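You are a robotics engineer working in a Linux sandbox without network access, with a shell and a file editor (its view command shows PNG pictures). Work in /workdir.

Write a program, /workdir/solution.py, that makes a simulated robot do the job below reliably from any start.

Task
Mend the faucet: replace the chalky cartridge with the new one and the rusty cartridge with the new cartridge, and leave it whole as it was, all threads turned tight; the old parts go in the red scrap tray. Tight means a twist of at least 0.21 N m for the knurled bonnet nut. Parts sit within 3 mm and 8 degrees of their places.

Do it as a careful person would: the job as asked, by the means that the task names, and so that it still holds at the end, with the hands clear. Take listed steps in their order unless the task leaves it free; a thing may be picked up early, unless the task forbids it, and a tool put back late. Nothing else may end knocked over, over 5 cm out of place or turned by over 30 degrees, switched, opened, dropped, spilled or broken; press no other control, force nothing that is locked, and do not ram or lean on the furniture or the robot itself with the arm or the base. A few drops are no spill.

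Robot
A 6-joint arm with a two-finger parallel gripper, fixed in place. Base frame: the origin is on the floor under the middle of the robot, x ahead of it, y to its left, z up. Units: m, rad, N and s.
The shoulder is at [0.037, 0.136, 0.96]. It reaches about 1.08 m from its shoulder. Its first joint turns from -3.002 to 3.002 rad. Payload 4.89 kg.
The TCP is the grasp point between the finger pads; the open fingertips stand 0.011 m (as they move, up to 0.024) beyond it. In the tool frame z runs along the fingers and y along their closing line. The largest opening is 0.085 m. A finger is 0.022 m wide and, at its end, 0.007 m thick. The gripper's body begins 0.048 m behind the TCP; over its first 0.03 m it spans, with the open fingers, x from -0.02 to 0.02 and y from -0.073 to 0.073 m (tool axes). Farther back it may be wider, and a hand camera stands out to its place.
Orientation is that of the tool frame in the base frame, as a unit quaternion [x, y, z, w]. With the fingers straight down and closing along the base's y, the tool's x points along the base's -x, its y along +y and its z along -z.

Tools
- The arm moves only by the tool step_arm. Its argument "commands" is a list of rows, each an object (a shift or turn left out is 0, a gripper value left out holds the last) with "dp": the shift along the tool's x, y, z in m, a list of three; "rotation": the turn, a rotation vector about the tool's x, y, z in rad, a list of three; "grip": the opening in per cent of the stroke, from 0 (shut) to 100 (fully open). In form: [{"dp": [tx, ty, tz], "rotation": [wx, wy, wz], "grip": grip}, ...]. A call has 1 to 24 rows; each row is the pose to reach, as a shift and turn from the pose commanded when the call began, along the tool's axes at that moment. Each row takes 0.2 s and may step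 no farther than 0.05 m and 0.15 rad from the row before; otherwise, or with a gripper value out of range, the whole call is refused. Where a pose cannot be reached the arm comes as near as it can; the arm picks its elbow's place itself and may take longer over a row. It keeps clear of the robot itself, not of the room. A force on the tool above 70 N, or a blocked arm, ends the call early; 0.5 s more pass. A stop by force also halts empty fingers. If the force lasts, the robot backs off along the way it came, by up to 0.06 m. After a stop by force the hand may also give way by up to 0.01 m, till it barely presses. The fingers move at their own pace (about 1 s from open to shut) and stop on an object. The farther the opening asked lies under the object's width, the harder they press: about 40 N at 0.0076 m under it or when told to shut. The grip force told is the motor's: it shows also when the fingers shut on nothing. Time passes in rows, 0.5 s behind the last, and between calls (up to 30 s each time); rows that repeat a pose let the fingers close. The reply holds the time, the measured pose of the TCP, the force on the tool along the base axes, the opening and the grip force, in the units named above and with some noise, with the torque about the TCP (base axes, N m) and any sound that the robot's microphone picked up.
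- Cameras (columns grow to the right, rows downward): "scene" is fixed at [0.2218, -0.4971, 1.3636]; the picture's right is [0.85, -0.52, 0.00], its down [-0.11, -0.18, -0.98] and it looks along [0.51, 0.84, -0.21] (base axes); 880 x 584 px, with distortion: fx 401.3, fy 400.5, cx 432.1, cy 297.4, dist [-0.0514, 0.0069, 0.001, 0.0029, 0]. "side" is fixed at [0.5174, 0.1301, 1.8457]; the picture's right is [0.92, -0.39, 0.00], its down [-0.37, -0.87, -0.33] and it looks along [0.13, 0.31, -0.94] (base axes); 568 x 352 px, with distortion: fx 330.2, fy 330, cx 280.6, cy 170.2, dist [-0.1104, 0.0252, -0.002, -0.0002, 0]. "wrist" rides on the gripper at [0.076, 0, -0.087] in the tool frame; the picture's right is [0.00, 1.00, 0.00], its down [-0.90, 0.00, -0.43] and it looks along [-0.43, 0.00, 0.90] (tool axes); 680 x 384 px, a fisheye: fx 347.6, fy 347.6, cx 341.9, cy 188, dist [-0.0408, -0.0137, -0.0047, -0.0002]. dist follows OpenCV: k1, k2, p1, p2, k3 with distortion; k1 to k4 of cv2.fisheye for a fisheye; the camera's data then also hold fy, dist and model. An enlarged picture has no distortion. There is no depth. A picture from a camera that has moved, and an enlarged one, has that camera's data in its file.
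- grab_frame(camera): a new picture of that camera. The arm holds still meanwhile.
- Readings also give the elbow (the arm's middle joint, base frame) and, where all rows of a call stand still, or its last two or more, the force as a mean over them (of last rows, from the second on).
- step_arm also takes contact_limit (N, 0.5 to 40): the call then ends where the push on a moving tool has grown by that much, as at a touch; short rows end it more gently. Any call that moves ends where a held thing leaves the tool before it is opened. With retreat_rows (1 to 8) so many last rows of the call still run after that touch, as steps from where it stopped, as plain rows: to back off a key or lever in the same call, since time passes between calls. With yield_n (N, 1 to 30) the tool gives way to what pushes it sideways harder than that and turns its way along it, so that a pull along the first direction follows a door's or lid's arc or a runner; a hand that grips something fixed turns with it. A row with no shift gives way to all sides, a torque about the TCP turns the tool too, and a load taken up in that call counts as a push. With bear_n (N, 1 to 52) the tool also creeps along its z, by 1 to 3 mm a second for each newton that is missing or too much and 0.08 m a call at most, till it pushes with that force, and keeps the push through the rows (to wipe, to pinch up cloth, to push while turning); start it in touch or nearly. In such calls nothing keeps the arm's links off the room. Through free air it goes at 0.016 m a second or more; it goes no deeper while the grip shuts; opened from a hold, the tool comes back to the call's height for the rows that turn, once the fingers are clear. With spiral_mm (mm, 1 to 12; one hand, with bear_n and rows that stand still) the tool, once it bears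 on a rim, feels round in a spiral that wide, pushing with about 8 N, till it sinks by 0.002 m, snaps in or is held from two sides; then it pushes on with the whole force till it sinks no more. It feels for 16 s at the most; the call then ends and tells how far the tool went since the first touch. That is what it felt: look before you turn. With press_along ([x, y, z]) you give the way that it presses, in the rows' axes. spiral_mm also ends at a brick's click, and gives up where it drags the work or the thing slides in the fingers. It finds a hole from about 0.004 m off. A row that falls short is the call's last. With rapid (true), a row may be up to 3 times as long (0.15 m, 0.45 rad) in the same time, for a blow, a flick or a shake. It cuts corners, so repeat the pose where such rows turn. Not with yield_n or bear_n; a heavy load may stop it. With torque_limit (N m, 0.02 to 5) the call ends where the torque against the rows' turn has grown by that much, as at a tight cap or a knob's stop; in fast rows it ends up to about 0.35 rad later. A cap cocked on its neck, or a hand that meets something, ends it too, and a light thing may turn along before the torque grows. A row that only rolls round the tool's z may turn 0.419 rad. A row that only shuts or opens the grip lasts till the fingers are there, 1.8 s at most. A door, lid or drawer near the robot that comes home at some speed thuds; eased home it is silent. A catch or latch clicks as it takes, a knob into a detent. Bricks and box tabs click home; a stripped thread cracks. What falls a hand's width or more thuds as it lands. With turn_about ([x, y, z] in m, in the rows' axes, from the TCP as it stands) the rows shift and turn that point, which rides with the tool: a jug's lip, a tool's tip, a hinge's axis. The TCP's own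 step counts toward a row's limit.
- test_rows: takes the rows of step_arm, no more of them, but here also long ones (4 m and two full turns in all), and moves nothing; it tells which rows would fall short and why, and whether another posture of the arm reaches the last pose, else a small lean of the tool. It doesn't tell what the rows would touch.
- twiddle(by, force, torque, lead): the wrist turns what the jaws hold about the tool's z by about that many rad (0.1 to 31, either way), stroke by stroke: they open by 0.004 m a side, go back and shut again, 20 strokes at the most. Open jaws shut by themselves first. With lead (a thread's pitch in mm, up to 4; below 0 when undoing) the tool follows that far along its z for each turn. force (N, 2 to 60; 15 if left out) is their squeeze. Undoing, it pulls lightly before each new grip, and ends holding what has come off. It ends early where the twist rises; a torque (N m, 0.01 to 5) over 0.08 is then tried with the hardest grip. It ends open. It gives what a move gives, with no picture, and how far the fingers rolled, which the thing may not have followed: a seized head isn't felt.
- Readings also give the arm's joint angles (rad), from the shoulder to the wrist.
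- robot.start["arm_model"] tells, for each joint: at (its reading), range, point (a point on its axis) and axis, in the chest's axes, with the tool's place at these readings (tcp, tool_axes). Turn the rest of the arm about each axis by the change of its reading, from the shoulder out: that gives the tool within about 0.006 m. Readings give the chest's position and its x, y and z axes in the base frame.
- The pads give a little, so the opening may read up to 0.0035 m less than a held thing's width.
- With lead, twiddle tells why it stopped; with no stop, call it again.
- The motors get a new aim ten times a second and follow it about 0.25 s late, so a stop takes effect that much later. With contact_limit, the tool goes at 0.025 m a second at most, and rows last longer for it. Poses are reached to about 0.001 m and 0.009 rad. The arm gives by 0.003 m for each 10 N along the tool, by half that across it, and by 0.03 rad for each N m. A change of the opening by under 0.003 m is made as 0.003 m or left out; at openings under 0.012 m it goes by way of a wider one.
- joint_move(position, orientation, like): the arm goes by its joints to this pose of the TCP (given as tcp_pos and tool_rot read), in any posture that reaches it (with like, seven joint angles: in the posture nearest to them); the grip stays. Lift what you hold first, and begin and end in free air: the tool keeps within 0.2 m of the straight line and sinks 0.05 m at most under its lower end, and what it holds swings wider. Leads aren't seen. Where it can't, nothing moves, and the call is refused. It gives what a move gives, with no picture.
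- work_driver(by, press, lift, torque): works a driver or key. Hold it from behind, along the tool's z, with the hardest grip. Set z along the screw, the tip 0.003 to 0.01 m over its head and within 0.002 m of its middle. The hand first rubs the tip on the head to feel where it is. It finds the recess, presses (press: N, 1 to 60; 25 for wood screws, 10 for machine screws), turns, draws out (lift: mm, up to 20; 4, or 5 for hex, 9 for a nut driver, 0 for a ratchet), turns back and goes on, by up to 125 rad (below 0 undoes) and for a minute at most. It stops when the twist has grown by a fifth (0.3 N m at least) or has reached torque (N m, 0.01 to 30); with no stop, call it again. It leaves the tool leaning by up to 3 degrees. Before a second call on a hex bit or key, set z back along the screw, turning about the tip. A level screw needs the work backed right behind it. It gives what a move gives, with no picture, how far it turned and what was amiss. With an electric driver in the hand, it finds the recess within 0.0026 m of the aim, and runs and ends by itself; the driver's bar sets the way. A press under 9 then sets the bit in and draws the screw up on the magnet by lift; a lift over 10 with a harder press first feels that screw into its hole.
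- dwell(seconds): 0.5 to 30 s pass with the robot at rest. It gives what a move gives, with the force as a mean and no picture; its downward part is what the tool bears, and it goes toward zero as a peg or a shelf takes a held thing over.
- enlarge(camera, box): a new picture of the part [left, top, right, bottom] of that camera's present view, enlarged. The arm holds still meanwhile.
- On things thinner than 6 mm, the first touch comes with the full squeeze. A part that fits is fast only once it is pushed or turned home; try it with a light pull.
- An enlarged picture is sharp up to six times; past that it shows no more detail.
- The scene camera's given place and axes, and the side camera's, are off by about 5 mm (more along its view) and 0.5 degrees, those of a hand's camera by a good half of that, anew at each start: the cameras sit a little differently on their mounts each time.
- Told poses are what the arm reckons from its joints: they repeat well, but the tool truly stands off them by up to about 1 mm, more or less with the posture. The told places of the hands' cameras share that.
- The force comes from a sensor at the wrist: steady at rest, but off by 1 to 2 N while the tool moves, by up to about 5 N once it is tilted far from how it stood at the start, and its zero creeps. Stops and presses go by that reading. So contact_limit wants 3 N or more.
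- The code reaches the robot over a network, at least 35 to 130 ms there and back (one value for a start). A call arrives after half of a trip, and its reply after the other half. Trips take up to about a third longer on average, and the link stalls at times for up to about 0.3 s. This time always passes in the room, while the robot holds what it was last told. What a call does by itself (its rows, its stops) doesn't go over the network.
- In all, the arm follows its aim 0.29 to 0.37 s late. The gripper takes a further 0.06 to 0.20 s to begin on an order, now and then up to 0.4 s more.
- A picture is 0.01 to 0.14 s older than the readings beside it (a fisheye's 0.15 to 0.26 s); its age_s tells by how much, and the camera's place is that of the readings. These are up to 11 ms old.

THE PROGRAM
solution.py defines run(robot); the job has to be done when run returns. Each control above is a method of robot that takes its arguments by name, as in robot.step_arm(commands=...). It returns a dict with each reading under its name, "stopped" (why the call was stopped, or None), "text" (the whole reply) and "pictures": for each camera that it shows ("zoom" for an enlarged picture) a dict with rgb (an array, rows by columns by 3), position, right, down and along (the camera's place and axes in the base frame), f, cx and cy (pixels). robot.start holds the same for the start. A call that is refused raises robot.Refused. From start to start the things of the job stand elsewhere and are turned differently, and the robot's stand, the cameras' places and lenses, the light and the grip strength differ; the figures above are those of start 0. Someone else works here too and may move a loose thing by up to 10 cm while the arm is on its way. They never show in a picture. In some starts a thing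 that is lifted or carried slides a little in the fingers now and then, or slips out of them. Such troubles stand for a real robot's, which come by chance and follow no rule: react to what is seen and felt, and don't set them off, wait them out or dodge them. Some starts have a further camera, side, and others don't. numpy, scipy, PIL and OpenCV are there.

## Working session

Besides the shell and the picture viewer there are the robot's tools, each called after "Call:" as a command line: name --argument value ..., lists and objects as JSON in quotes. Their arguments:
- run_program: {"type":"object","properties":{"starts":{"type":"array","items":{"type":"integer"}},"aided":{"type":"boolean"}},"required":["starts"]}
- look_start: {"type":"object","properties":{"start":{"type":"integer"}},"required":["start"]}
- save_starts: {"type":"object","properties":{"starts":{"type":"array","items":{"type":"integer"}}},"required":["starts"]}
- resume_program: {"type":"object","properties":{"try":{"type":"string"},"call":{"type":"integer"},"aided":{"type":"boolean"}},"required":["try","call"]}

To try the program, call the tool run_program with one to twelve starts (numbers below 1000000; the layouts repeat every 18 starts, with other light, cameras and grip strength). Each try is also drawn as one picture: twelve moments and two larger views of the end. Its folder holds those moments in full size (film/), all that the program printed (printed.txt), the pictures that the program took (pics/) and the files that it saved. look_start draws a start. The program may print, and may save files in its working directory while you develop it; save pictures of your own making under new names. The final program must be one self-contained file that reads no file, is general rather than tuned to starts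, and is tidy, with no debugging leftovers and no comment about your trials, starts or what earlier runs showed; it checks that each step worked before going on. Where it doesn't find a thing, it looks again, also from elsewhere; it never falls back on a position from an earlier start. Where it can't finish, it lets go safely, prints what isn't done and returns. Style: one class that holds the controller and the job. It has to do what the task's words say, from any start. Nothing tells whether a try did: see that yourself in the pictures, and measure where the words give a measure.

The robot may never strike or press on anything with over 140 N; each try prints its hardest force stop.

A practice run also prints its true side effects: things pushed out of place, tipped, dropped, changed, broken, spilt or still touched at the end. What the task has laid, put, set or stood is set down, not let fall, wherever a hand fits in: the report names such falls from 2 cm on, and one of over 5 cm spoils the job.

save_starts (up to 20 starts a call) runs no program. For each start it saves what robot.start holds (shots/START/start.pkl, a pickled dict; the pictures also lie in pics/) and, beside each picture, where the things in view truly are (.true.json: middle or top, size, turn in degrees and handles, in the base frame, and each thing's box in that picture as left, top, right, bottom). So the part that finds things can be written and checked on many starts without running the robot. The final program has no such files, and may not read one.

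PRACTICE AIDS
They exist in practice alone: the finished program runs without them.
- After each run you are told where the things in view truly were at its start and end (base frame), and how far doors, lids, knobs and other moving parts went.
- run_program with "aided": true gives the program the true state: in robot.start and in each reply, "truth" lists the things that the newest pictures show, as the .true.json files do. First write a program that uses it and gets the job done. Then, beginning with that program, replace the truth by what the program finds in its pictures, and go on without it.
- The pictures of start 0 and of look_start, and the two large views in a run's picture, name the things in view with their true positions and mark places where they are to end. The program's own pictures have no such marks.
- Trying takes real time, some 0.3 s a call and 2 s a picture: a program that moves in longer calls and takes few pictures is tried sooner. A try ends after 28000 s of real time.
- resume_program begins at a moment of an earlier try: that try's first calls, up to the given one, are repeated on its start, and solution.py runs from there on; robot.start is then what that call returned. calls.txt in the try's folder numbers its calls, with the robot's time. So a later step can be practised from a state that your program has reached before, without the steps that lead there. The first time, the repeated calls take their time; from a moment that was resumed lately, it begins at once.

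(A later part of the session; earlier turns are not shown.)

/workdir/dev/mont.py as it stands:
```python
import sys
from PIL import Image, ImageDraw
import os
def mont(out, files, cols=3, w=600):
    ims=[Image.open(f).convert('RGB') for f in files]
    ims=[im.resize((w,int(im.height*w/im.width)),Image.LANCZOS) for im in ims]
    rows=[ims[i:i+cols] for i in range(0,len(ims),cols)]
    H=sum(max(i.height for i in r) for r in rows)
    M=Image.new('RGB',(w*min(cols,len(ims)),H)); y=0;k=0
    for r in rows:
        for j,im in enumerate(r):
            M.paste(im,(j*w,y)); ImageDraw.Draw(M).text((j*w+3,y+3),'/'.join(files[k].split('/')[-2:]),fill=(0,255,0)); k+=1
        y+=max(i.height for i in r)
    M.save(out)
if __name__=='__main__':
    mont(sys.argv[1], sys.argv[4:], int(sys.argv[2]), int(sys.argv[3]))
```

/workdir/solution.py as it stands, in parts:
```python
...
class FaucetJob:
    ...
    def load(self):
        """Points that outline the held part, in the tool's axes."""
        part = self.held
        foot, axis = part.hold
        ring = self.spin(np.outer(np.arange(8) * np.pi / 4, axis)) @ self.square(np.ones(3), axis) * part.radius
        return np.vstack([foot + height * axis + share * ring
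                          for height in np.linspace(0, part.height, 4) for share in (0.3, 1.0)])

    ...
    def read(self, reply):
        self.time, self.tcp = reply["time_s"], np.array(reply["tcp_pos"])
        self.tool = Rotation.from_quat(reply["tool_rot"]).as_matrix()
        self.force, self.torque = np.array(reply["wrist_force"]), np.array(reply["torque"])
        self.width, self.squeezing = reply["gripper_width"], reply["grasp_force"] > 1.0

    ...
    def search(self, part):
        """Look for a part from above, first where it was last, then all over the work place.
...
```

Call:
run_program --starts '[1020,1021,1022,1023,1024,1025,1026,1027,1028,1029,1030,1031]' --aided false

```text
start 1020: the program ran to its end; ended at 1470 s after 725 calls; force stops 0; side effects: none; picture: runs/037_start1020/film.png
truly, at the start (base frame, m): demonstration faucet middle [0.404, 0.553, 0.849], turned -49.0 degrees; new cartridge middle [0.284, 0.818, 0.804], turned -83.0 degrees; new cartridge middle [0.231, 0.761, 0.804], turned -9.0 degrees; hot handle middle [0.337, 0.63, 0.86], turned -49.0 degrees; cold handle middle [0.471, 0.476, 0.86], turned -49.0 degrees; scrap top [0.634, 0.317, 0.764], turned -50.0 degrees; red scrap tray middle [0.634, 0.317, 0.772], turned -50.0 degrees
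truly, at the end (base frame, m): demonstration faucet middle [0.403, 0.553, 0.849], turned -49.0 degrees; new cartridge middle [0.336, 0.629, 0.856], turned -82.0 degrees; new cartridge middle [0.471, 0.476, 0.856], turned -84.0 degrees; hot handle middle [0.336, 0.629, 0.86], turned -49.0 degrees; cold handle middle [0.471, 0.476, 0.86], turned -49.0 degrees; chalky cartridge middle [0.613, 0.326, 0.796], turned -79.0 degrees; rusty cartridge middle [0.652, 0.273, 0.796], turned -78.0 degrees; scrap top [0.634, 0.317, 0.764], turned -50.0 degrees
truly, parts that move: kit box left back ear turns from 90 (shut) to 0 (open) degrees: -0 at the start, -0 to -0 on the way, -0 at the end; kit box left side turns from 90 (shut) to 0 (open) degrees: -0 at the start, -0 to -0 on the way, -0 at the end; kit box left front ear turns from 90 (shut) to 0 (open) degrees: -0 at the start, -0 to -0 on the way, -0 at the end; desk sign back leaf turns from -20 (shut) to 0 (open) degrees: 0 at the start, 0 to 0 on the way, 0 at the end
Trouble while trying to put on and tighten the cold nut: the cold nut slipped out
Trouble while trying to put on the cold handle: the cold handle slipped out
The faucet is mended.

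start 1021: the program ran to its end; ended at 1310 s after 646 calls; force stops 0; side effects: none; picture: runs/037_start1021/film.png
truly, at the start (base frame, m): demonstration faucet middle [0.453, 0.587, 0.849], turned -50.0 degrees; new cartridge middle [0.255, 0.785, 0.804], turned 61.0 degrees; new cartridge middle [0.224, 0.73, 0.804], turned -41.0 degrees; hot handle middle [0.387, 0.665, 0.86], turned -50.0 degrees; cold handle middle [0.518, 0.508, 0.86], turned -50.0 degrees; scrap top [0.652, 0.321, 0.764], turned -43.0 degrees; plywood cartridge holder middle [0.245, 0.767, 0.772], turned -14.0 degrees
truly, at the end (base frame, m): demonstration faucet middle [0.453, 0.585, 0.849], turned -50.0 degrees; new cartridge middle [0.519, 0.506, 0.856], turned 2.0 degrees; new cartridge middle [0.388, 0.663, 0.856], turned -63.0 degrees; hot handle middle [0.388, 0.663, 0.86], turned -49.0 degrees; cold handle middle [0.519, 0.506, 0.86], turned -50.0 degrees; chalky cartridge middle [0.626, 0.326, 0.796], turned -80.0 degrees; rusty cartridge middle [0.669, 0.274, 0.796], turned -80.0 degrees; scrap top [0.652, 0.321, 0.764], turned -43.0 degrees; red scrap tray middle [0.652, 0.321, 0.772], turned -43.0 degrees; grey tailpiece middle [0.919, 0.368, 0.82], turned 135.0 degrees; grey union nut middle [0.919, 0.368, 0.801], turned -45.0 degrees; grey pipe union middle [0.919, 0.368, 0.782], turned -45.0 degrees; spare tailpiece o-ring middle [0.979, 0.294, 0.791], turned -45.0 degrees; blue parts tray middle [0.735, 0.559, 0.77], turned -43.0 degrees; spare tailpiece middle [0.979, 0.294, 0.776], turned -45.0 degrees
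truly, parts that move: desk sign back leaf turns from -20 (shut) to 0 (open) degrees: 0 at the start, 0 to 0 on the way, 0 at the end
The faucet is mended.

start 1022: the program ran to its end; ended at 1243 s after 629 calls; force stops 0; side effects: none; picture: runs/037_start1022/film.png
truly, at the start (base frame, m): demonstration faucet middle [0.74, -0.202, 0.849], turned -93.0 degrees; new cartridge middle [0.679, 0.09, 0.804], turned -156.0 degrees; new cartridge middle [0.741, 0.06, 0.804], turned 125.0 degrees; hot handle middle [0.746, -0.101, 0.86], turned -93.0 degrees; cold handle middle [0.735, -0.304, 0.86], turned -93.0 degrees; scrap top [0.731, -0.493, 0.764], turned -85.0 degrees; plywood cartridge holder middle [0.698, 0.065, 0.772], turned -114.0 degrees
truly, at the end (base frame, m): demonstration faucet middle [0.74, -0.203, 0.849], turned -93.0 degrees; new cartridge middle [0.745, -0.101, 0.856], turned -170.0 degrees; new cartridge middle [0.735, -0.305, 0.856], turned 94.0 degrees; hot handle middle [0.745, -0.101, 0.86], turned -92.0 degrees; cold handle middle [0.735, -0.304, 0.86], turned -92.0 degrees; chalky cartridge middle [0.717, -0.47, 0.796], turned -123.0 degrees; rusty cartridge middle [0.712, -0.535, 0.796], turned -108.0 degrees; scrap top [0.731, -0.493, 0.764], turned -85.0 degrees
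truly, parts that move: desk sign back leaf turns from -20 (shut) to 0 (open) degrees: 0 at the start, 0 to 0 on the way, 0 at the end
The faucet is mended.

start 1023: the program ran to its end; ended at 1269 s after 633 calls; force stops 0; side effects: none; picture: runs/037_start1023/film.png
truly, at the start (base frame, m): demonstration faucet middle [0.384, 0.676, 0.849], turned -49.0 degrees; new cartridge middle [0.177, 0.908, 0.804], turned 47.0 degrees; new cartridge middle [0.127, 0.905, 0.804], turned 135.0 degrees; hot handle middle [0.317, 0.753, 0.86], turned -49.0 degrees; cold handle middle [0.45, 0.598, 0.86], turned -49.0 degrees; scrap top [0.563, 0.44, 0.764], turned -36.0 degrees
truly, at the end (base frame, m): demonstration faucet middle [0.384, 0.675, 0.849], turned -49.0 degrees; new cartridge middle [0.317, 0.752, 0.856], turned 32.0 degrees; new cartridge middle [0.451, 0.599, 0.856], turned 119.0 degrees; hot handle middle [0.317, 0.752, 0.86], turned -49.0 degrees; cold handle middle [0.451, 0.598, 0.86], turned -48.0 degrees; chalky cartridge middle [0.537, 0.444, 0.796], turned -79.0 degrees; rusty cartridge middle [0.588, 0.404, 0.796], turned -64.0 degrees; scrap top [0.563, 0.44, 0.764], turned -36.0 degrees
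truly, parts that move: desk sign back leaf turns from -20 (shut) to 0 (open) degrees: 0 at the start, 0 to 0 on the way, 0 at the end; kit box left back ear turns from 90 (shut) to 0 (open) degrees: -0 at the start, -0 to -0 on the way, -0 at the end; kit box left lid wing turns from 90 (shut) to 0 (open) degrees: 0 at the start, 0 to 0 on the way, 0 at the end; kit box left side turns from 90 (shut) to 0 (open) degrees: -0 at the start, -0 to -0 on the way, -0 at the end; kit box left front ear turns from 90 (shut) to 0 (open) degrees: -0 at the start, -0 to -0 on the way, -0 at the end
The faucet is mended.

start 1024: the program ran to its end; ended at 1490 s after 718 calls; force stops 0; side effects: none; picture: runs/037_start1024/film.png
truly, at the start (base frame, m): demonstration faucet middle [0.331, 0.534, 0.849], turned -58.0 degrees; new cartridge middle [0.124, 0.873, 0.772], turned 160.0 degrees; new cartridge middle [0.117, 0.719, 0.804], turned 159.0 degrees; hot handle middle [0.277, 0.62, 0.86], turned -58.0 degrees; cold handle middle [0.384, 0.447, 0.86], turned -58.0 degrees; scrap top [0.563, 0.32, 0.764], turned -47.0 degrees; plywood cartridge holder middle [0.137, 0.755, 0.772], turned -38.0 degrees; outlet tailpiece middle [0.434, 0.755, 0.791], turned -159.0 degrees; outlet union nut middle [0.428, 0.772, 0.791], turned 21.0 degrees; clear check valve middle [0.406, 0.83, 0.791], turned 21.0 degrees
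truly, at the end (base frame, m): demonstration faucet middle [0.33, 0.534, 0.849], turned -58.0 degrees; new cartridge middle [0.383, 0.447, 0.856], turned -164.0 degrees; new cartridge middle [0.277, 0.621, 0.856], turned 143.0 degrees; hot handle middle [0.276, 0.621, 0.86], turned -60.0 degrees; cold handle middle [0.384, 0.447, 0.86], turned -59.0 degrees; chalky cartridge middle [0.534, 0.334, 0.796], turned -91.0 degrees; rusty cartridge middle [0.57, 0.282, 0.796], turned -88.0 degrees; scrap top [0.563, 0.32, 0.764], turned -47.0 degrees; red scrap tray middle [0.563, 0.32, 0.772], turned -47.0 degrees; grey tailpiece middle [0.813, 0.332, 0.82], turned 135.0 degrees; grey union nut middle [0.813, 0.332, 0.801], turned -45.0 degrees; grey pipe union middle [0.813, 0.332, 0.782], turned -45.0 degrees; blue parts tray middle [0.629, 0.523, 0.77], turned -43.0 degrees; spare tailpiece o-ring middle [0.873, 0.258, 0.791], turned -45.0 degrees; spare tailpiece middle [0.873, 0.258, 0.776], turned -45.0 degrees
truly, parts that move: desk sign back leaf turns from -20 (shut) to 0 (open) degrees: 0 at the start, 0 to 0 on the way, 0 at the end
Trouble while trying to put on the cold handle: the cold handle slipped out
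The faucet is mended.

start 1025: the program ran to its end; ended at 1382 s after 658 calls; force stops 0; side effects: none; picture: runs/037_start1025/film.png
truly, at the start (base frame, m): demonstration faucet middle [0.438, 0.61, 0.849], turned -45.0 degrees; new cartridge middle [0.285, 0.861, 0.772], turned 93.0 degrees; new cartridge middle [0.19, 0.79, 0.804], turned 62.0 degrees; hot handle middle [0.367, 0.682, 0.86], turned -45.0 degrees; cold handle middle [0.51, 0.537, 0.86], turned -45.0 degrees; scrap top [0.639, 0.403, 0.764], turned -39.0 degrees; red scrap tray middle [0.639, 0.403, 0.772], turned -39.0 degrees
truly, at the end (base frame, m): demonstration faucet middle [0.438, 0.609, 0.849], turned -45.0 degrees; new cartridge middle [0.51, 0.536, 0.856], turned 20.0 degrees; new cartridge middle [0.366, 0.681, 0.856], turned 77.0 degrees; hot handle middle [0.366, 0.681, 0.86], turned -46.0 degrees; cold handle middle [0.51, 0.536, 0.86], turned -45.0 degrees; chalky cartridge middle [0.615, 0.41, 0.796], turned -75.0 degrees; rusty cartridge middle [0.659, 0.366, 0.796], turned -60.0 degrees; scrap top [0.639, 0.403, 0.764], turned -39.0 degrees
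truly, parts that move: desk sign back leaf turns from -20 (shut) to 0 (open) degrees: 0 at the start, 0 to 0 on the way, 0 at the end; kit box left back ear turns from 90 (shut) to 0 (open) degrees: -0 at the start, -0 to -0 on the way, -0 at the end; kit box left lid wing turns from 90 (shut) to 0 (open) degrees: 0 at the start, 0 to 0 on the way, 0 at the end; kit box left side turns from 90 (shut) to 0 (open) degrees: -0 at the start, -0 to -0 on the way, -0 at the end; kit box left front ear turns from 90 (shut) to 0 (open) degrees: -0 at the start, -0 to -0 on the way, -0 at the end; white ball valve handle turns from 90 (shut) to 0 (open) degrees: 0 at the start, 0 to 0 on the way, 0 at the end
The faucet is mended.

start 1026: the program ran to its end; ended at 1344 s after 655 calls; force stops 0; side effects: none; picture: runs/037_start1026/film.png
truly, at the start (base frame, m): demonstration faucet middle [0.655, 0.356, 0.849], turned -64.0 degrees; new cartridge middle [0.394, 0.588, 0.804], turned 143.0 degrees; new cartridge middle [0.437, 0.688, 0.772], turned 40.0 degrees; hot handle middle [0.611, 0.448, 0.86], turned -64.0 degrees; cold handle middle [0.7, 0.264, 0.86], turned -64.0 degrees; scrap top [0.902, 0.146, 0.764], turned -73.0 degrees
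truly, at the end (base frame, m): demonstration faucet middle [0.654, 0.355, 0.849], turned -64.0 degrees; new cartridge middle [0.61, 0.446, 0.856], turned 113.0 degrees; new cartridge middle [0.699, 0.263, 0.856], turned -18.0 degrees; hot handle middle [0.609, 0.446, 0.86], turned -64.0 degrees; cold handle middle [0.699, 0.263, 0.86], turned -69.0 degrees; chalky cartridge middle [0.887, 0.167, 0.796], turned -94.0 degrees; rusty cartridge middle [0.903, 0.112, 0.796], turned -79.0 degrees; scrap top [0.902, 0.146, 0.764], turned -73.0 degrees
truly, parts that move: desk sign back leaf turns from -20 (shut) to 0 (open) degrees: 0 at the start, 0 to 0 on the way, 0 at the end; kit box left lid wing turns from 90 (shut) to 0 (open) degrees: 0 at the start, 0 to 0 on the way, 0 at the end; kit box left back ear turns from 90 (shut) to 0 (open) degrees: -0 at the start, -0 to -0 on the way, -0 at the end; kit box left side turns from 90 (shut) to 0 (open) degrees: -0 at the start, -0 to -0 on the way, -0 at the end; kit box lid turns from 90 (shut) to 0 (open) degrees: -0 at the start, -0 to -0 on the way, -0 at the end; kit box left front ear turns from 90 (shut) to 0 (open) degrees: -0 at the start, -0 to -0 on the way, -0 at the end; kit box lid flap turns from 90 (shut) to 0 (open) degrees: -0 at the start, -0 to -0 on the way, -0 at the end
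The faucet is mended.

start 1027: the program ran to its end; ended at 1292 s after 636 calls; force stops 0; side effects: none; picture: runs/037_start1027/film.png
truly, at the start (base frame, m): demonstration faucet middle [0.645, 0.348, 0.849], turned -47.0 degrees; new cartridge middle [0.394, 0.665, 0.772], turned 48.0 degrees; new cartridge middle [0.449, 0.571, 0.804], turned -147.0 degrees; hot handle middle [0.575, 0.422, 0.86], turned -47.0 degrees; cold handle middle [0.715, 0.274, 0.86], turned -47.0 degrees; scrap top [0.865, 0.172, 0.764], turned -52.0 degrees
truly, at the end (base frame, m): demonstration faucet middle [0.645, 0.348, 0.849], turned -46.0 degrees; new cartridge middle [0.715, 0.274, 0.856], turned -1.0 degrees; new cartridge middle [0.574, 0.422, 0.856], turned 168.0 degrees; hot handle middle [0.575, 0.422, 0.86], turned -47.0 degrees; cold handle middle [0.715, 0.274, 0.86], turned -47.0 degrees; chalky cartridge middle [0.846, 0.181, 0.796], turned -77.0 degrees; rusty cartridge middle [0.878, 0.128, 0.796], turned -61.0 degrees; scrap top [0.865, 0.172, 0.764], turned -52.0 degrees
truly, parts that move: desk sign back leaf turns from -20 (shut) to 0 (open) degrees: 0 at the start, 0 to 0 on the way, 0 at the end; kit box left lid wing turns from 90 (shut) to 0 (open) degrees: 0 at the start, 0 to 0 on the way, 0 at the end; kit box left back ear turns from 90 (shut) to 0 (open) degrees: -0 at the start, -0 to -0 on the way, -0 at the end; kit box left side turns from 90 (shut) to 0 (open) degrees: -0 at the start, -0 to -0 on the way, -0 at the end; kit box left front ear turns from 90 (shut) to 0 (open) degrees: -0 at the start, -0 to -0 on the way, -0 at the end
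The faucet is mended.

start 1028: the program ran to its end; ended at 1297 s after 645 calls; force stops 0; side effects: none; picture: runs/037_start1028/film.png
truly, at the start (base frame, m): demonstration faucet middle [0.334, 0.672, 0.849], turned -42.0 degrees; new cartridge middle [0.055, 0.888, 0.772], turned -21.0 degrees; new cartridge middle [0.153, 0.913, 0.804], turned 80.0 degrees; hot handle middle [0.258, 0.741, 0.86], turned -42.0 degrees; cold handle middle [0.409, 0.604, 0.86], turned -42.0 degrees; scrap top [0.529, 0.464, 0.764], turned -48.0 degrees; red scrap tray middle [0.529, 0.464, 0.772], turned -48.0 degrees
truly, at the end (base frame, m): demonstration faucet middle [0.334, 0.672, 0.849], turned -42.0 degrees; new cartridge middle [0.409, 0.603, 0.856], turned 96.0 degrees; new cartridge middle [0.258, 0.741, 0.856], turned 95.0 degrees; hot handle middle [0.258, 0.741, 0.86], turned -42.0 degrees; cold handle middle [0.409, 0.603, 0.86], turned -43.0 degrees; chalky cartridge middle [0.518, 0.461, 0.796], turned -73.0 degrees; rusty cartridge middle [0.542, 0.409, 0.796], turned -72.0 degrees; scrap top [0.529, 0.464, 0.764], turned -48.0 degrees; red scrap tray middle [0.529, 0.464, 0.772], turned -48.0 degrees; grey tailpiece middle [0.813, 0.474, 0.82], turned 135.0 degrees; grey union nut middle [0.813, 0.474, 0.801], turned -45.0 degrees; grey pipe union middle [0.813, 0.474, 0.782], turned -45.0 degrees; blue parts tray middle [0.629, 0.665, 0.77], turned -43.0 degrees; spare tailpiece o-ring middle [0.873, 0.4, 0.791], turned -45.0 degrees; spare tailpiece middle [0.873, 0.4, 0.776], turned -45.0 degrees
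truly, parts that move: desk sign back leaf turns from -20 (shut) to 0 (open) degrees: 0 at the start, 0 to 0 on the way, 0 at the end; kit box left back ear turns from 90 (shut) to 0 (open) degrees: -0 at the start, -0 to -0 on the way, -0 at the end; kit box left side turns from 90 (shut) to 0 (open) degrees: -0 at the start, -0 to -0 on the way, -0 at the end; kit box left front ear turns from 90 (shut) to 0 (open) degrees: -0 at the start, -0 to -0 on the way, -0 at the end
The faucet is mended.

start 1029: the program ran to its end; ended at 1286 s after 629 calls; force stops 0; side effects: none; picture: runs/037_start1029/film.png
truly, at the start (base frame, m): demonstration faucet middle [0.274, 0.626, 0.849], turned -45.0 degrees; new cartridge middle [0.114, 0.771, 0.804], turned -63.0 degrees; new cartridge middle [0.034, 0.78, 0.804], turned -169.0 degrees; hot handle middle [0.201, 0.698, 0.86], turned -45.0 degrees; cold handle middle [0.347, 0.555, 0.86], turned -45.0 degrees; scrap top [0.495, 0.398, 0.764], turned -50.0 degrees; red scrap tray middle [0.495, 0.398, 0.772], turned -50.0 degrees; blue parts tray middle [0.558, 0.594, 0.77], turned -43.0 degrees
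truly, at the end (base frame, m): demonstration faucet middle [0.274, 0.626, 0.849], turned -45.0 degrees; new cartridge middle [0.201, 0.697, 0.856], turned -49.0 degrees; new cartridge middle [0.347, 0.554, 0.856], turned 117.0 degrees; hot handle middle [0.201, 0.697, 0.86], turned -45.0 degrees; cold handle middle [0.347, 0.554, 0.86], turned -44.0 degrees; chalky cartridge middle [0.503, 0.371, 0.796], turned -89.0 degrees; rusty cartridge middle [0.478, 0.415, 0.796], turned -59.0 degrees; scrap top [0.495, 0.398, 0.764], turned -50.0 degrees; red scrap tray middle [0.495, 0.398, 0.772], turned -50.0 degrees; blue parts tray middle [0.558, 0.594, 0.77], turned -43.0 degrees; grey tailpiece middle [0.742, 0.403, 0.82], turned 135.0 degrees; grey union nut middle [0.742, 0.403, 0.801], turned -45.0 degrees; grey pipe union middle [0.742, 0.403, 0.782], turned -45.0 degrees; wooden dowel middle [0.671, 0.637, 0.764], turned -39.0 degrees; spare tailpiece o-ring middle [0.802, 0.329, 0.791], turned -45.0 degrees; spare tailpiece middle [0.802, 0.329, 0.776], turned -45.0 degrees
truly, parts that move: desk sign back leaf turns from -20 (shut) to 0 (open) degrees: 0 at the start, 0 to 0 on the way, 0 at the end
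The faucet is mended.

start 1030: the program ran to its end; ended at 1292 s after 645 calls; force stops 0; side effects: none; picture: runs/037_start1030/film.png
truly, at the start (base frame, m): demonstration faucet middle [0.293, 0.613, 0.849], turned -46.0 degrees; new cartridge middle [0.039, 0.841, 0.804], turned -18.0 degrees; new cartridge middle [0.03, 0.764, 0.772], turned -55.0 degrees; hot handle middle [0.222, 0.687, 0.86], turned -46.0 degrees; cold handle middle [0.363, 0.54, 0.86], turned -46.0 degrees; scrap top [0.456, 0.385, 0.764], turned -25.0 degrees
truly, at the end (base frame, m): demonstration faucet middle [0.292, 0.613, 0.849], turned -46.0 degrees; new cartridge middle [0.222, 0.687, 0.856], turned -17.0 degrees; new cartridge middle [0.363, 0.539, 0.856], turned -145.0 degrees; hot handle middle [0.222, 0.687, 0.86], turned -46.0 degrees; cold handle middle [0.363, 0.539, 0.86], turned -46.0 degrees; chalky cartridge middle [0.428, 0.382, 0.796], turned -76.0 degrees; rusty cartridge middle [0.484, 0.354, 0.796], turned -62.0 degrees; scrap top [0.456, 0.385, 0.764], turned -25.0 degrees; red scrap tray middle [0.456, 0.385, 0.772], turned -25.0 degrees; grey tailpiece middle [0.742, 0.403, 0.82], turned 135.0 degrees; grey union nut middle [0.742, 0.403, 0.801], turned -45.0 degrees; grey pipe union middle [0.742, 0.403, 0.782], turned -45.0 degrees; blue parts tray middle [0.559, 0.594, 0.77], turned -43.0 degrees; spare tailpiece o-ring middle [0.803, 0.329, 0.791], turned -45.0 degrees; spare tailpiece middle [0.803, 0.329, 0.776], turned -45.0 degrees
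truly, parts that move: desk sign back leaf turns from -20 (shut) to 0 (open) degrees: 0 at the start, 0 to 0 on the way, 0 at the end
The faucet is mended.

start 1031: the program ran to its end; ended at 1435 s after 670 calls; force stops 0; side effects: none; picture: runs/037_start1031/film.png
truly, at the start (base frame, m): demonstration faucet middle [0.663, 0.341, 0.849], turned -27.0 degrees; new cartridge middle [0.575, 0.544, 0.772], turned 126.0 degrees; new cartridge middle [0.483, 0.681, 0.772], turned 24.0 degrees; hot handle middle [0.572, 0.387, 0.86], turned -27.0 degrees; cold handle middle [0.754, 0.295, 0.86], turned -27.0 degrees; scrap top [0.857, 0.12, 0.764], turned -39.0 degrees
truly, at the end (base frame, m): demonstration faucet middle [0.663, 0.34, 0.849], turned -27.0 degrees; new cartridge middle [0.755, 0.295, 0.856], turned 86.0 degrees; new cartridge middle [0.572, 0.386, 0.856], turned -14.0 degrees; hot handle middle [0.572, 0.386, 0.86], turned -27.0 degrees; cold handle middle [0.755, 0.295, 0.86], turned -27.0 degrees; chalky cartridge middle [0.827, 0.126, 0.796], turned -56.0 degrees; rusty cartridge middle [0.875, 0.082, 0.796], turned -42.0 degrees; scrap top [0.857, 0.12, 0.764], turned -39.0 degrees
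truly, parts that move: desk sign back leaf turns from -20 (shut) to 0 (open) degrees: 0 at the start, 0 to 0 on the way, 0 at the end
The faucet is mended.
```

```bash
cd /workdir; cmp solution.py runs/037_start1020/solution.py && cmp solution.py runs/037_start1031/solution.py && echo same_as_batch_037
ls runs/037_start1020/film | tr '\n' ' '
python3 - <<'EOF'
import sys,glob,re; sys.path.insert(0,'/workdir/dev')
from mont import mont
fs=[]
for k in range(1020,1032):
    ps=sorted(glob.glob(f'/workdir/runs/037_start{k}/pics/*_wrist.png'),key=lambda f:int(re.findall(r'/(\d+)_wrist',f)[0]))
    fs.append(ps[-1])
mont('/workdir/pics/m.png',fs,3,560)
EOF
```

```text
same_as_batch_037
00_0s.png 01_56s.png 02_89s.png 03_144s.png 04_231s.png 05_327s.png 06_505s.png 07_660s.png 08_819s.png 09_1010s.png 10_1184s.png 11_1470s.png 
```

View /workdir/pics/m.png

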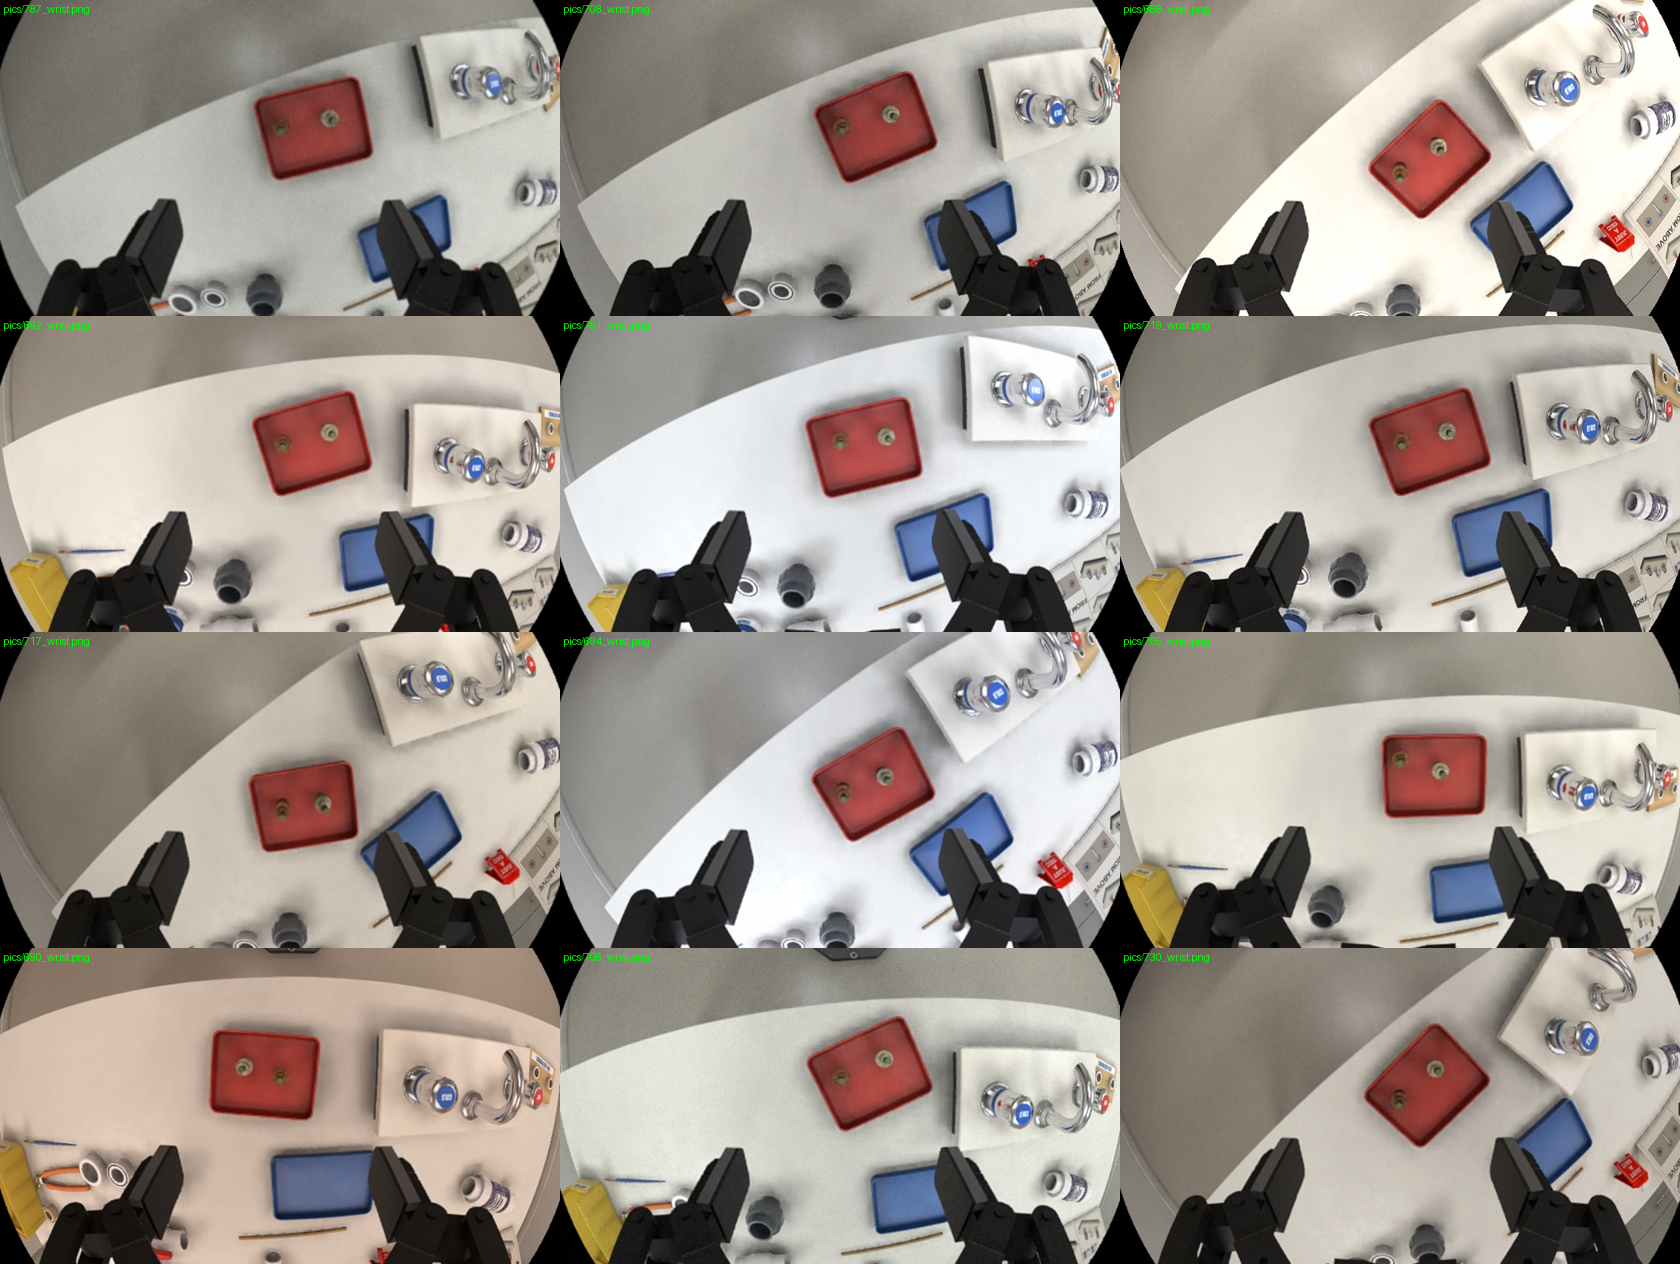

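View /workdir/runs/037_start1020/film.png

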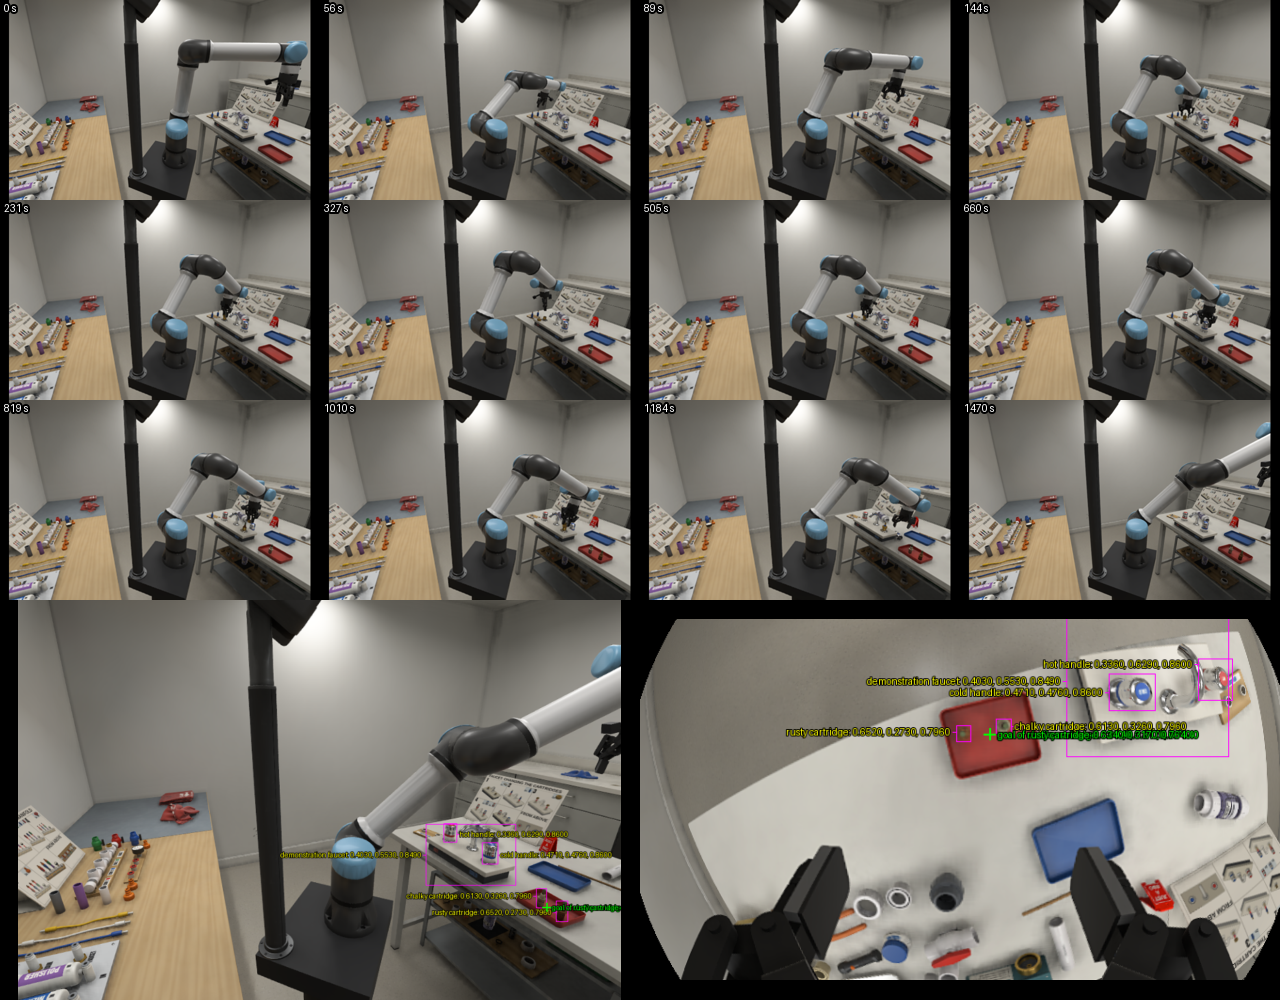

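```bash
cd /workdir; python3 - <<'EOF'
import sys,glob,re,json,ast,numpy as np; sys.path.insert(0,'/workdir/dev')
from mont import mont
ps=sorted(glob.glob('/workdir/runs/037_start1020/pics/*_zoom.json'),key=lambda f:int(re.findall(r'/(\d+)_zoom',f)[0]))
out=[]
for f in ps:
    n=int(re.findall(r'/(\d+)_zoom',f)[0]); d=json.load(open(f))
    if n<560: continue
    e=np.array(d['position']); a=np.array(d['along']); v=np.array([0.471,0.476,0.855])-e
    if np.linalg.norm(v)<0.26 and np.hypot(*(e-[0.471,0.476,0])[:2])<0.1: out.append(f[:-5]+'.png')
print([o.split('/')[-1] for o in out])
mont('/workdir/pics/m.png',out[-8:],4,330)
src=open('/workdir/solution.py').read(); t=ast.parse(src)
print('classes',[n.name for n in t.body if isinstance(n,ast.ClassDef)],'functions',[n.name for n in t.body if isinstance(n,ast.FunctionDef)])
print('suspicious',re.findall(r'truth|open\(|pickle|imwrite|\.save\(|sleep|TODO|debug|trial',src))
ms=[n.name for c in t.body if isinstance(c,ast.ClassDef) for n in c.body if isinstance(n,ast.FunctionDef)]
print('unused methods',[m for m in ms if m!='__init__' and not re.search(r'\.'+m+r'\b',src)])
print('prints',len(re.findall(r'print\(',src)),'longest line',max(map(len,src.splitlines())))
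EOF
```

```text
['567_zoom.png', '570_zoom.png', '577_zoom.png', '590_zoom.png', '664_zoom.png', '667_zoom.png', '687_zoom.png', '751_zoom.png', '765_zoom.png', '781_zoom.png']
classes ['FaucetJob'] functions ['run']
suspicious []
unused methods []
prints 3 longest line 120
```

View /workdir/pics/m.png

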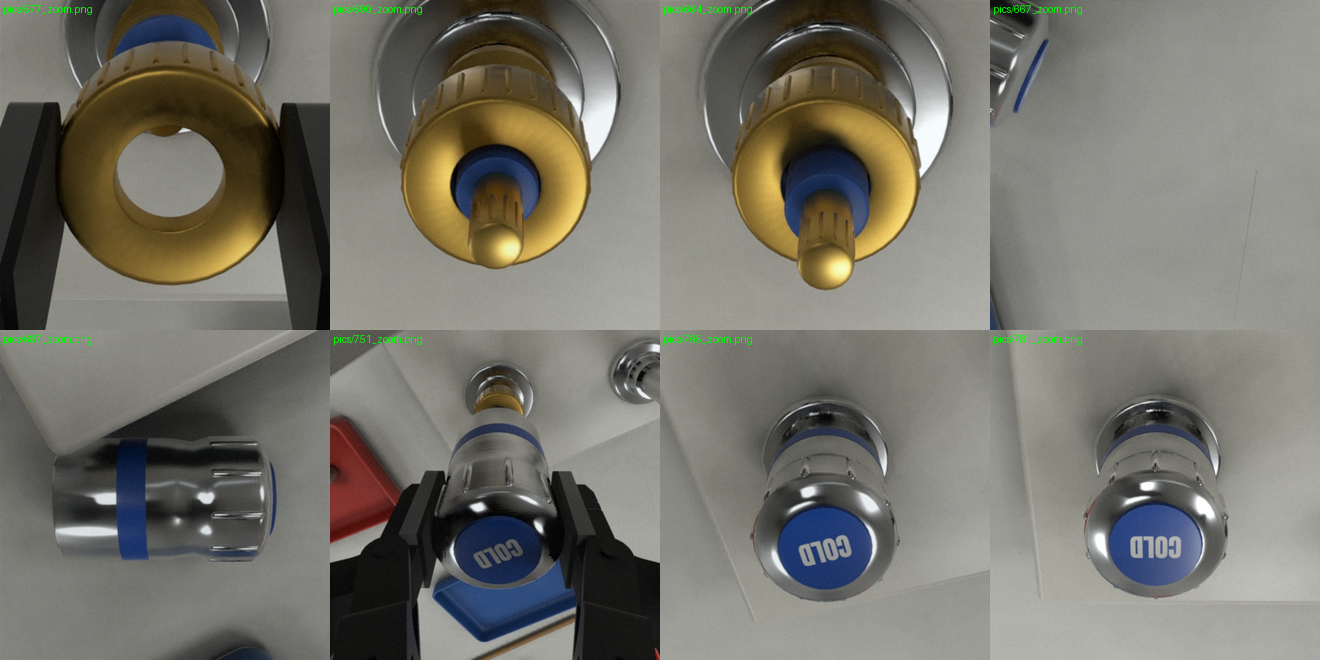

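```bash
cd /workdir; cp solution.py dev/solution_v10_clean.py; python3 - <<'EOF'
import json,glob,re
run='037_start1020'
calls={int(l.split()[0]):l.split()[1:] for l in open(f'runs/{run}/calls.txt')}
fs=sorted(glob.glob(f'runs/{run}/pics/*.json'),key=lambda f:int(re.findall(r'/(\d+)_',f)[-1]))
fs=[f for f in fs if '/000_' not in f]
cs=[k for k,v in calls.items() if v[-1]!='step_arm']
print(len(fs),len(cs))
for f,k in zip(fs,cs):
    n=int(re.findall(r'/(\d+)_',f)[-1])
    if 560<n<690: print(k,calls[k][0],f.split('/')[-1][:-5],[round(x,3) for x in json.load(open(f))['position']])
EOF
```

```text
114 114
508 978.4 564_zoom [0.495, 0.635, 1.033]
511 984.9 567_zoom [0.445, 0.45, 0.992]
514 990.1 570_zoom [0.485, 0.507, 1.013]
521 1002.3 577_zoom [0.436, 0.448, 1.037]
533 1021.7 590_zoom [0.413, 0.428, 1.025]
605 1157.7 664_zoom [0.414, 0.427, 1.02]
608 1163.2 667_zoom [0.499, 0.568, 0.966]
611 1167.6 670_wrist [0.484, 0.541, 1.177]
612 1168.0 671_zoom [0.484, 0.541, 1.177]
613 1168.4 672_zoom [0.484, 0.541, 1.177]
614 1168.8 673_zoom [0.484, 0.541, 1.177]
615 1169.2 674_zoom [0.484, 0.541, 1.177]
616 1169.5 675_zoom [0.484, 0.541, 1.177]
620 1177.8 679_zoom [0.553, 0.614, 0.943]
624 1185.9 684_zoom [0.609, 0.418, 0.943]
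627 1195.6 687_zoom [0.531, 0.503, 0.946]
```

```bash
cd /workdir; cat > solution.py <<'EOF'
import numpy as np


def run(robot):
    print("tcp", robot.start["tcp_pos"], "time", robot.start["time_s"])
    for cam in ("scene", "side", "wrist"):
        try:
            reply = robot.grab_frame(camera=cam)
        except robot.Refused as refusal:
            print(cam, refusal)
            continue
        print(cam, [(t["name"], t["centre"], t.get("tilt")) for t in reply.get("truth", [])
                    if "centre" in t and ("cold handle" in t["name"] or "bonnet" in t["name"])])
EOF
```

```text
(no output)
```

Call:
resume_program --try "037_start1020" --call 606 --aided true

```text
start 1020: the program ran to its end; ended at 1161 s after 3 calls; force stops 0; side effects: none; picture: runs/038_start1020/film.png
truly, at the start (base frame, m): demonstration faucet middle [0.404, 0.553, 0.849], turned -49.0 degrees; new cartridge middle [0.284, 0.818, 0.804], turned -83.0 degrees; new cartridge middle [0.231, 0.761, 0.804], turned -9.0 degrees; hot handle middle [0.337, 0.63, 0.86], turned -49.0 degrees; cold handle middle [0.471, 0.476, 0.86], turned -49.0 degrees; scrap top [0.634, 0.317, 0.764], turned -50.0 degrees; red scrap tray middle [0.634, 0.317, 0.772], turned -50.0 degrees
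truly, at the end (base frame, m): demonstration faucet middle [0.403, 0.553, 0.849], turned -49.0 degrees; new cartridge middle [0.471, 0.476, 0.856], turned -84.0 degrees; hot handle middle [0.336, 0.629, 0.86], turned -49.0 degrees; knurled bonnet nut middle [0.471, 0.476, 0.853], turned -62.0 degrees; cold handle middle [0.556, 0.617, 0.795], turned -49.0 degrees; chalky cartridge middle [0.613, 0.326, 0.796], turned -79.0 degrees; rusty cartridge middle [0.652, 0.273, 0.796], turned -78.0 degrees; scrap top [0.634, 0.317, 0.764], turned -50.0 degrees; red scrap tray middle [0.634, 0.317, 0.772], turned -50.0 degrees; blue parts tray middle [0.735, 0.559, 0.77], turned -43.0 degrees; outlet tailpiece middle [0.541, 0.79, 0.791], turned -159.0 degrees; outlet union nut middle [0.534, 0.808, 0.791], turned 21.0 degrees; clear check valve middle [0.512, 0.865, 0.791], turned 21.0 degrees; plywood cartridge holder middle [0.264, 0.786, 0.772], turned -34.0 degrees; wooden dowel middle [0.849, 0.601, 0.764], turned -39.0 degrees; red desk sign middle [0.76, 0.789, 0.807], turned -61.0 degrees
truly, parts that move: kit box left back ear turns from 90 (shut) to 0 (open) degrees: -0 at the start, -0 to -0 on the way, -0 at the end; kit box left side turns from 90 (shut) to 0 (open) degrees: -0 at the start, -0 to -0 on the way, -0 at the end; kit box left front ear turns from 90 (shut) to 0 (open) degrees: -0 at the start, -0 to -0 on the way, -0 at the end; desk sign back leaf turns from -20 (shut) to 0 (open) degrees: 0 at the start, 0 to 0 on the way, 0 at the end; white ball valve handle turns from 90 (shut) to 0 (open) degrees: 0 at the start, 0 to 0 on the way, 0 at the end
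tcp [0.4716, 0.4774, 0.9323] time 1160.3
scene [('knurled bonnet nut', [0.471, 0.476, 0.853], 0), ('cold handle', [0.556, 0.617, 0.795], 0)]
side [('knurled bonnet nut', [0.471, 0.476, 0.853], 0), ('cold handle', [0.556, 0.617, 0.795], 0)]
wrist [('knurled bonnet nut', [0.471, 0.476, 0.853], 0), ('cold handle', [0.556, 0.617, 0.795], 0)]
```

```bash
cd /workdir; cp dev/solution_v10_clean.py solution.py; cmp solution.py runs/037_start1020/solution.py && echo restored_v10; python3 -c "import ast;ast.parse(open('/workdir/solution.py').read())" && tail -3 solution.py
```

```text
restored_v10

def run(robot):
    FaucetJob(robot).run()
```

```bash
cd /workdir; for k in 1020 1025 1031; do cmp solution.py runs/037_start$k/solution.py && echo "same as try $k"; done; python3 -c "import ast;ast.parse(open('solution.py').read());print('parses')"; grep -c "The faucet is mended" runs/037_start*/printed.txt | tr '\n' ' '; echo; grep -H Trouble runs/037_start*/printed.txt
```

```text
same as try 1020
same as try 1025
same as try 1031
parses
runs/037_start1020/printed.txt:1 runs/037_start1021/printed.txt:1 runs/037_start1022/printed.txt:1 runs/037_start1023/printed.txt:1 runs/037_start1024/printed.txt:1 runs/037_start1025/printed.txt:1 runs/037_start1026/printed.txt:1 runs/037_start1027/printed.txt:1 runs/037_start1028/printed.txt:1 runs/037_start1029/printed.txt:1 runs/037_start1030/printed.txt:1 runs/037_start1031/printed.txt:1 
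runs/037_start1020/printed.txt:Trouble while trying to put on and tighten the cold nut: the cold nut slipped out
runs/037_start1020/printed.txt:Trouble while trying to put on the cold handle: the cold handle slipped out
runs/037_start1024/printed.txt:Trouble while trying to put on the cold handle: the cold handle slipped out
```

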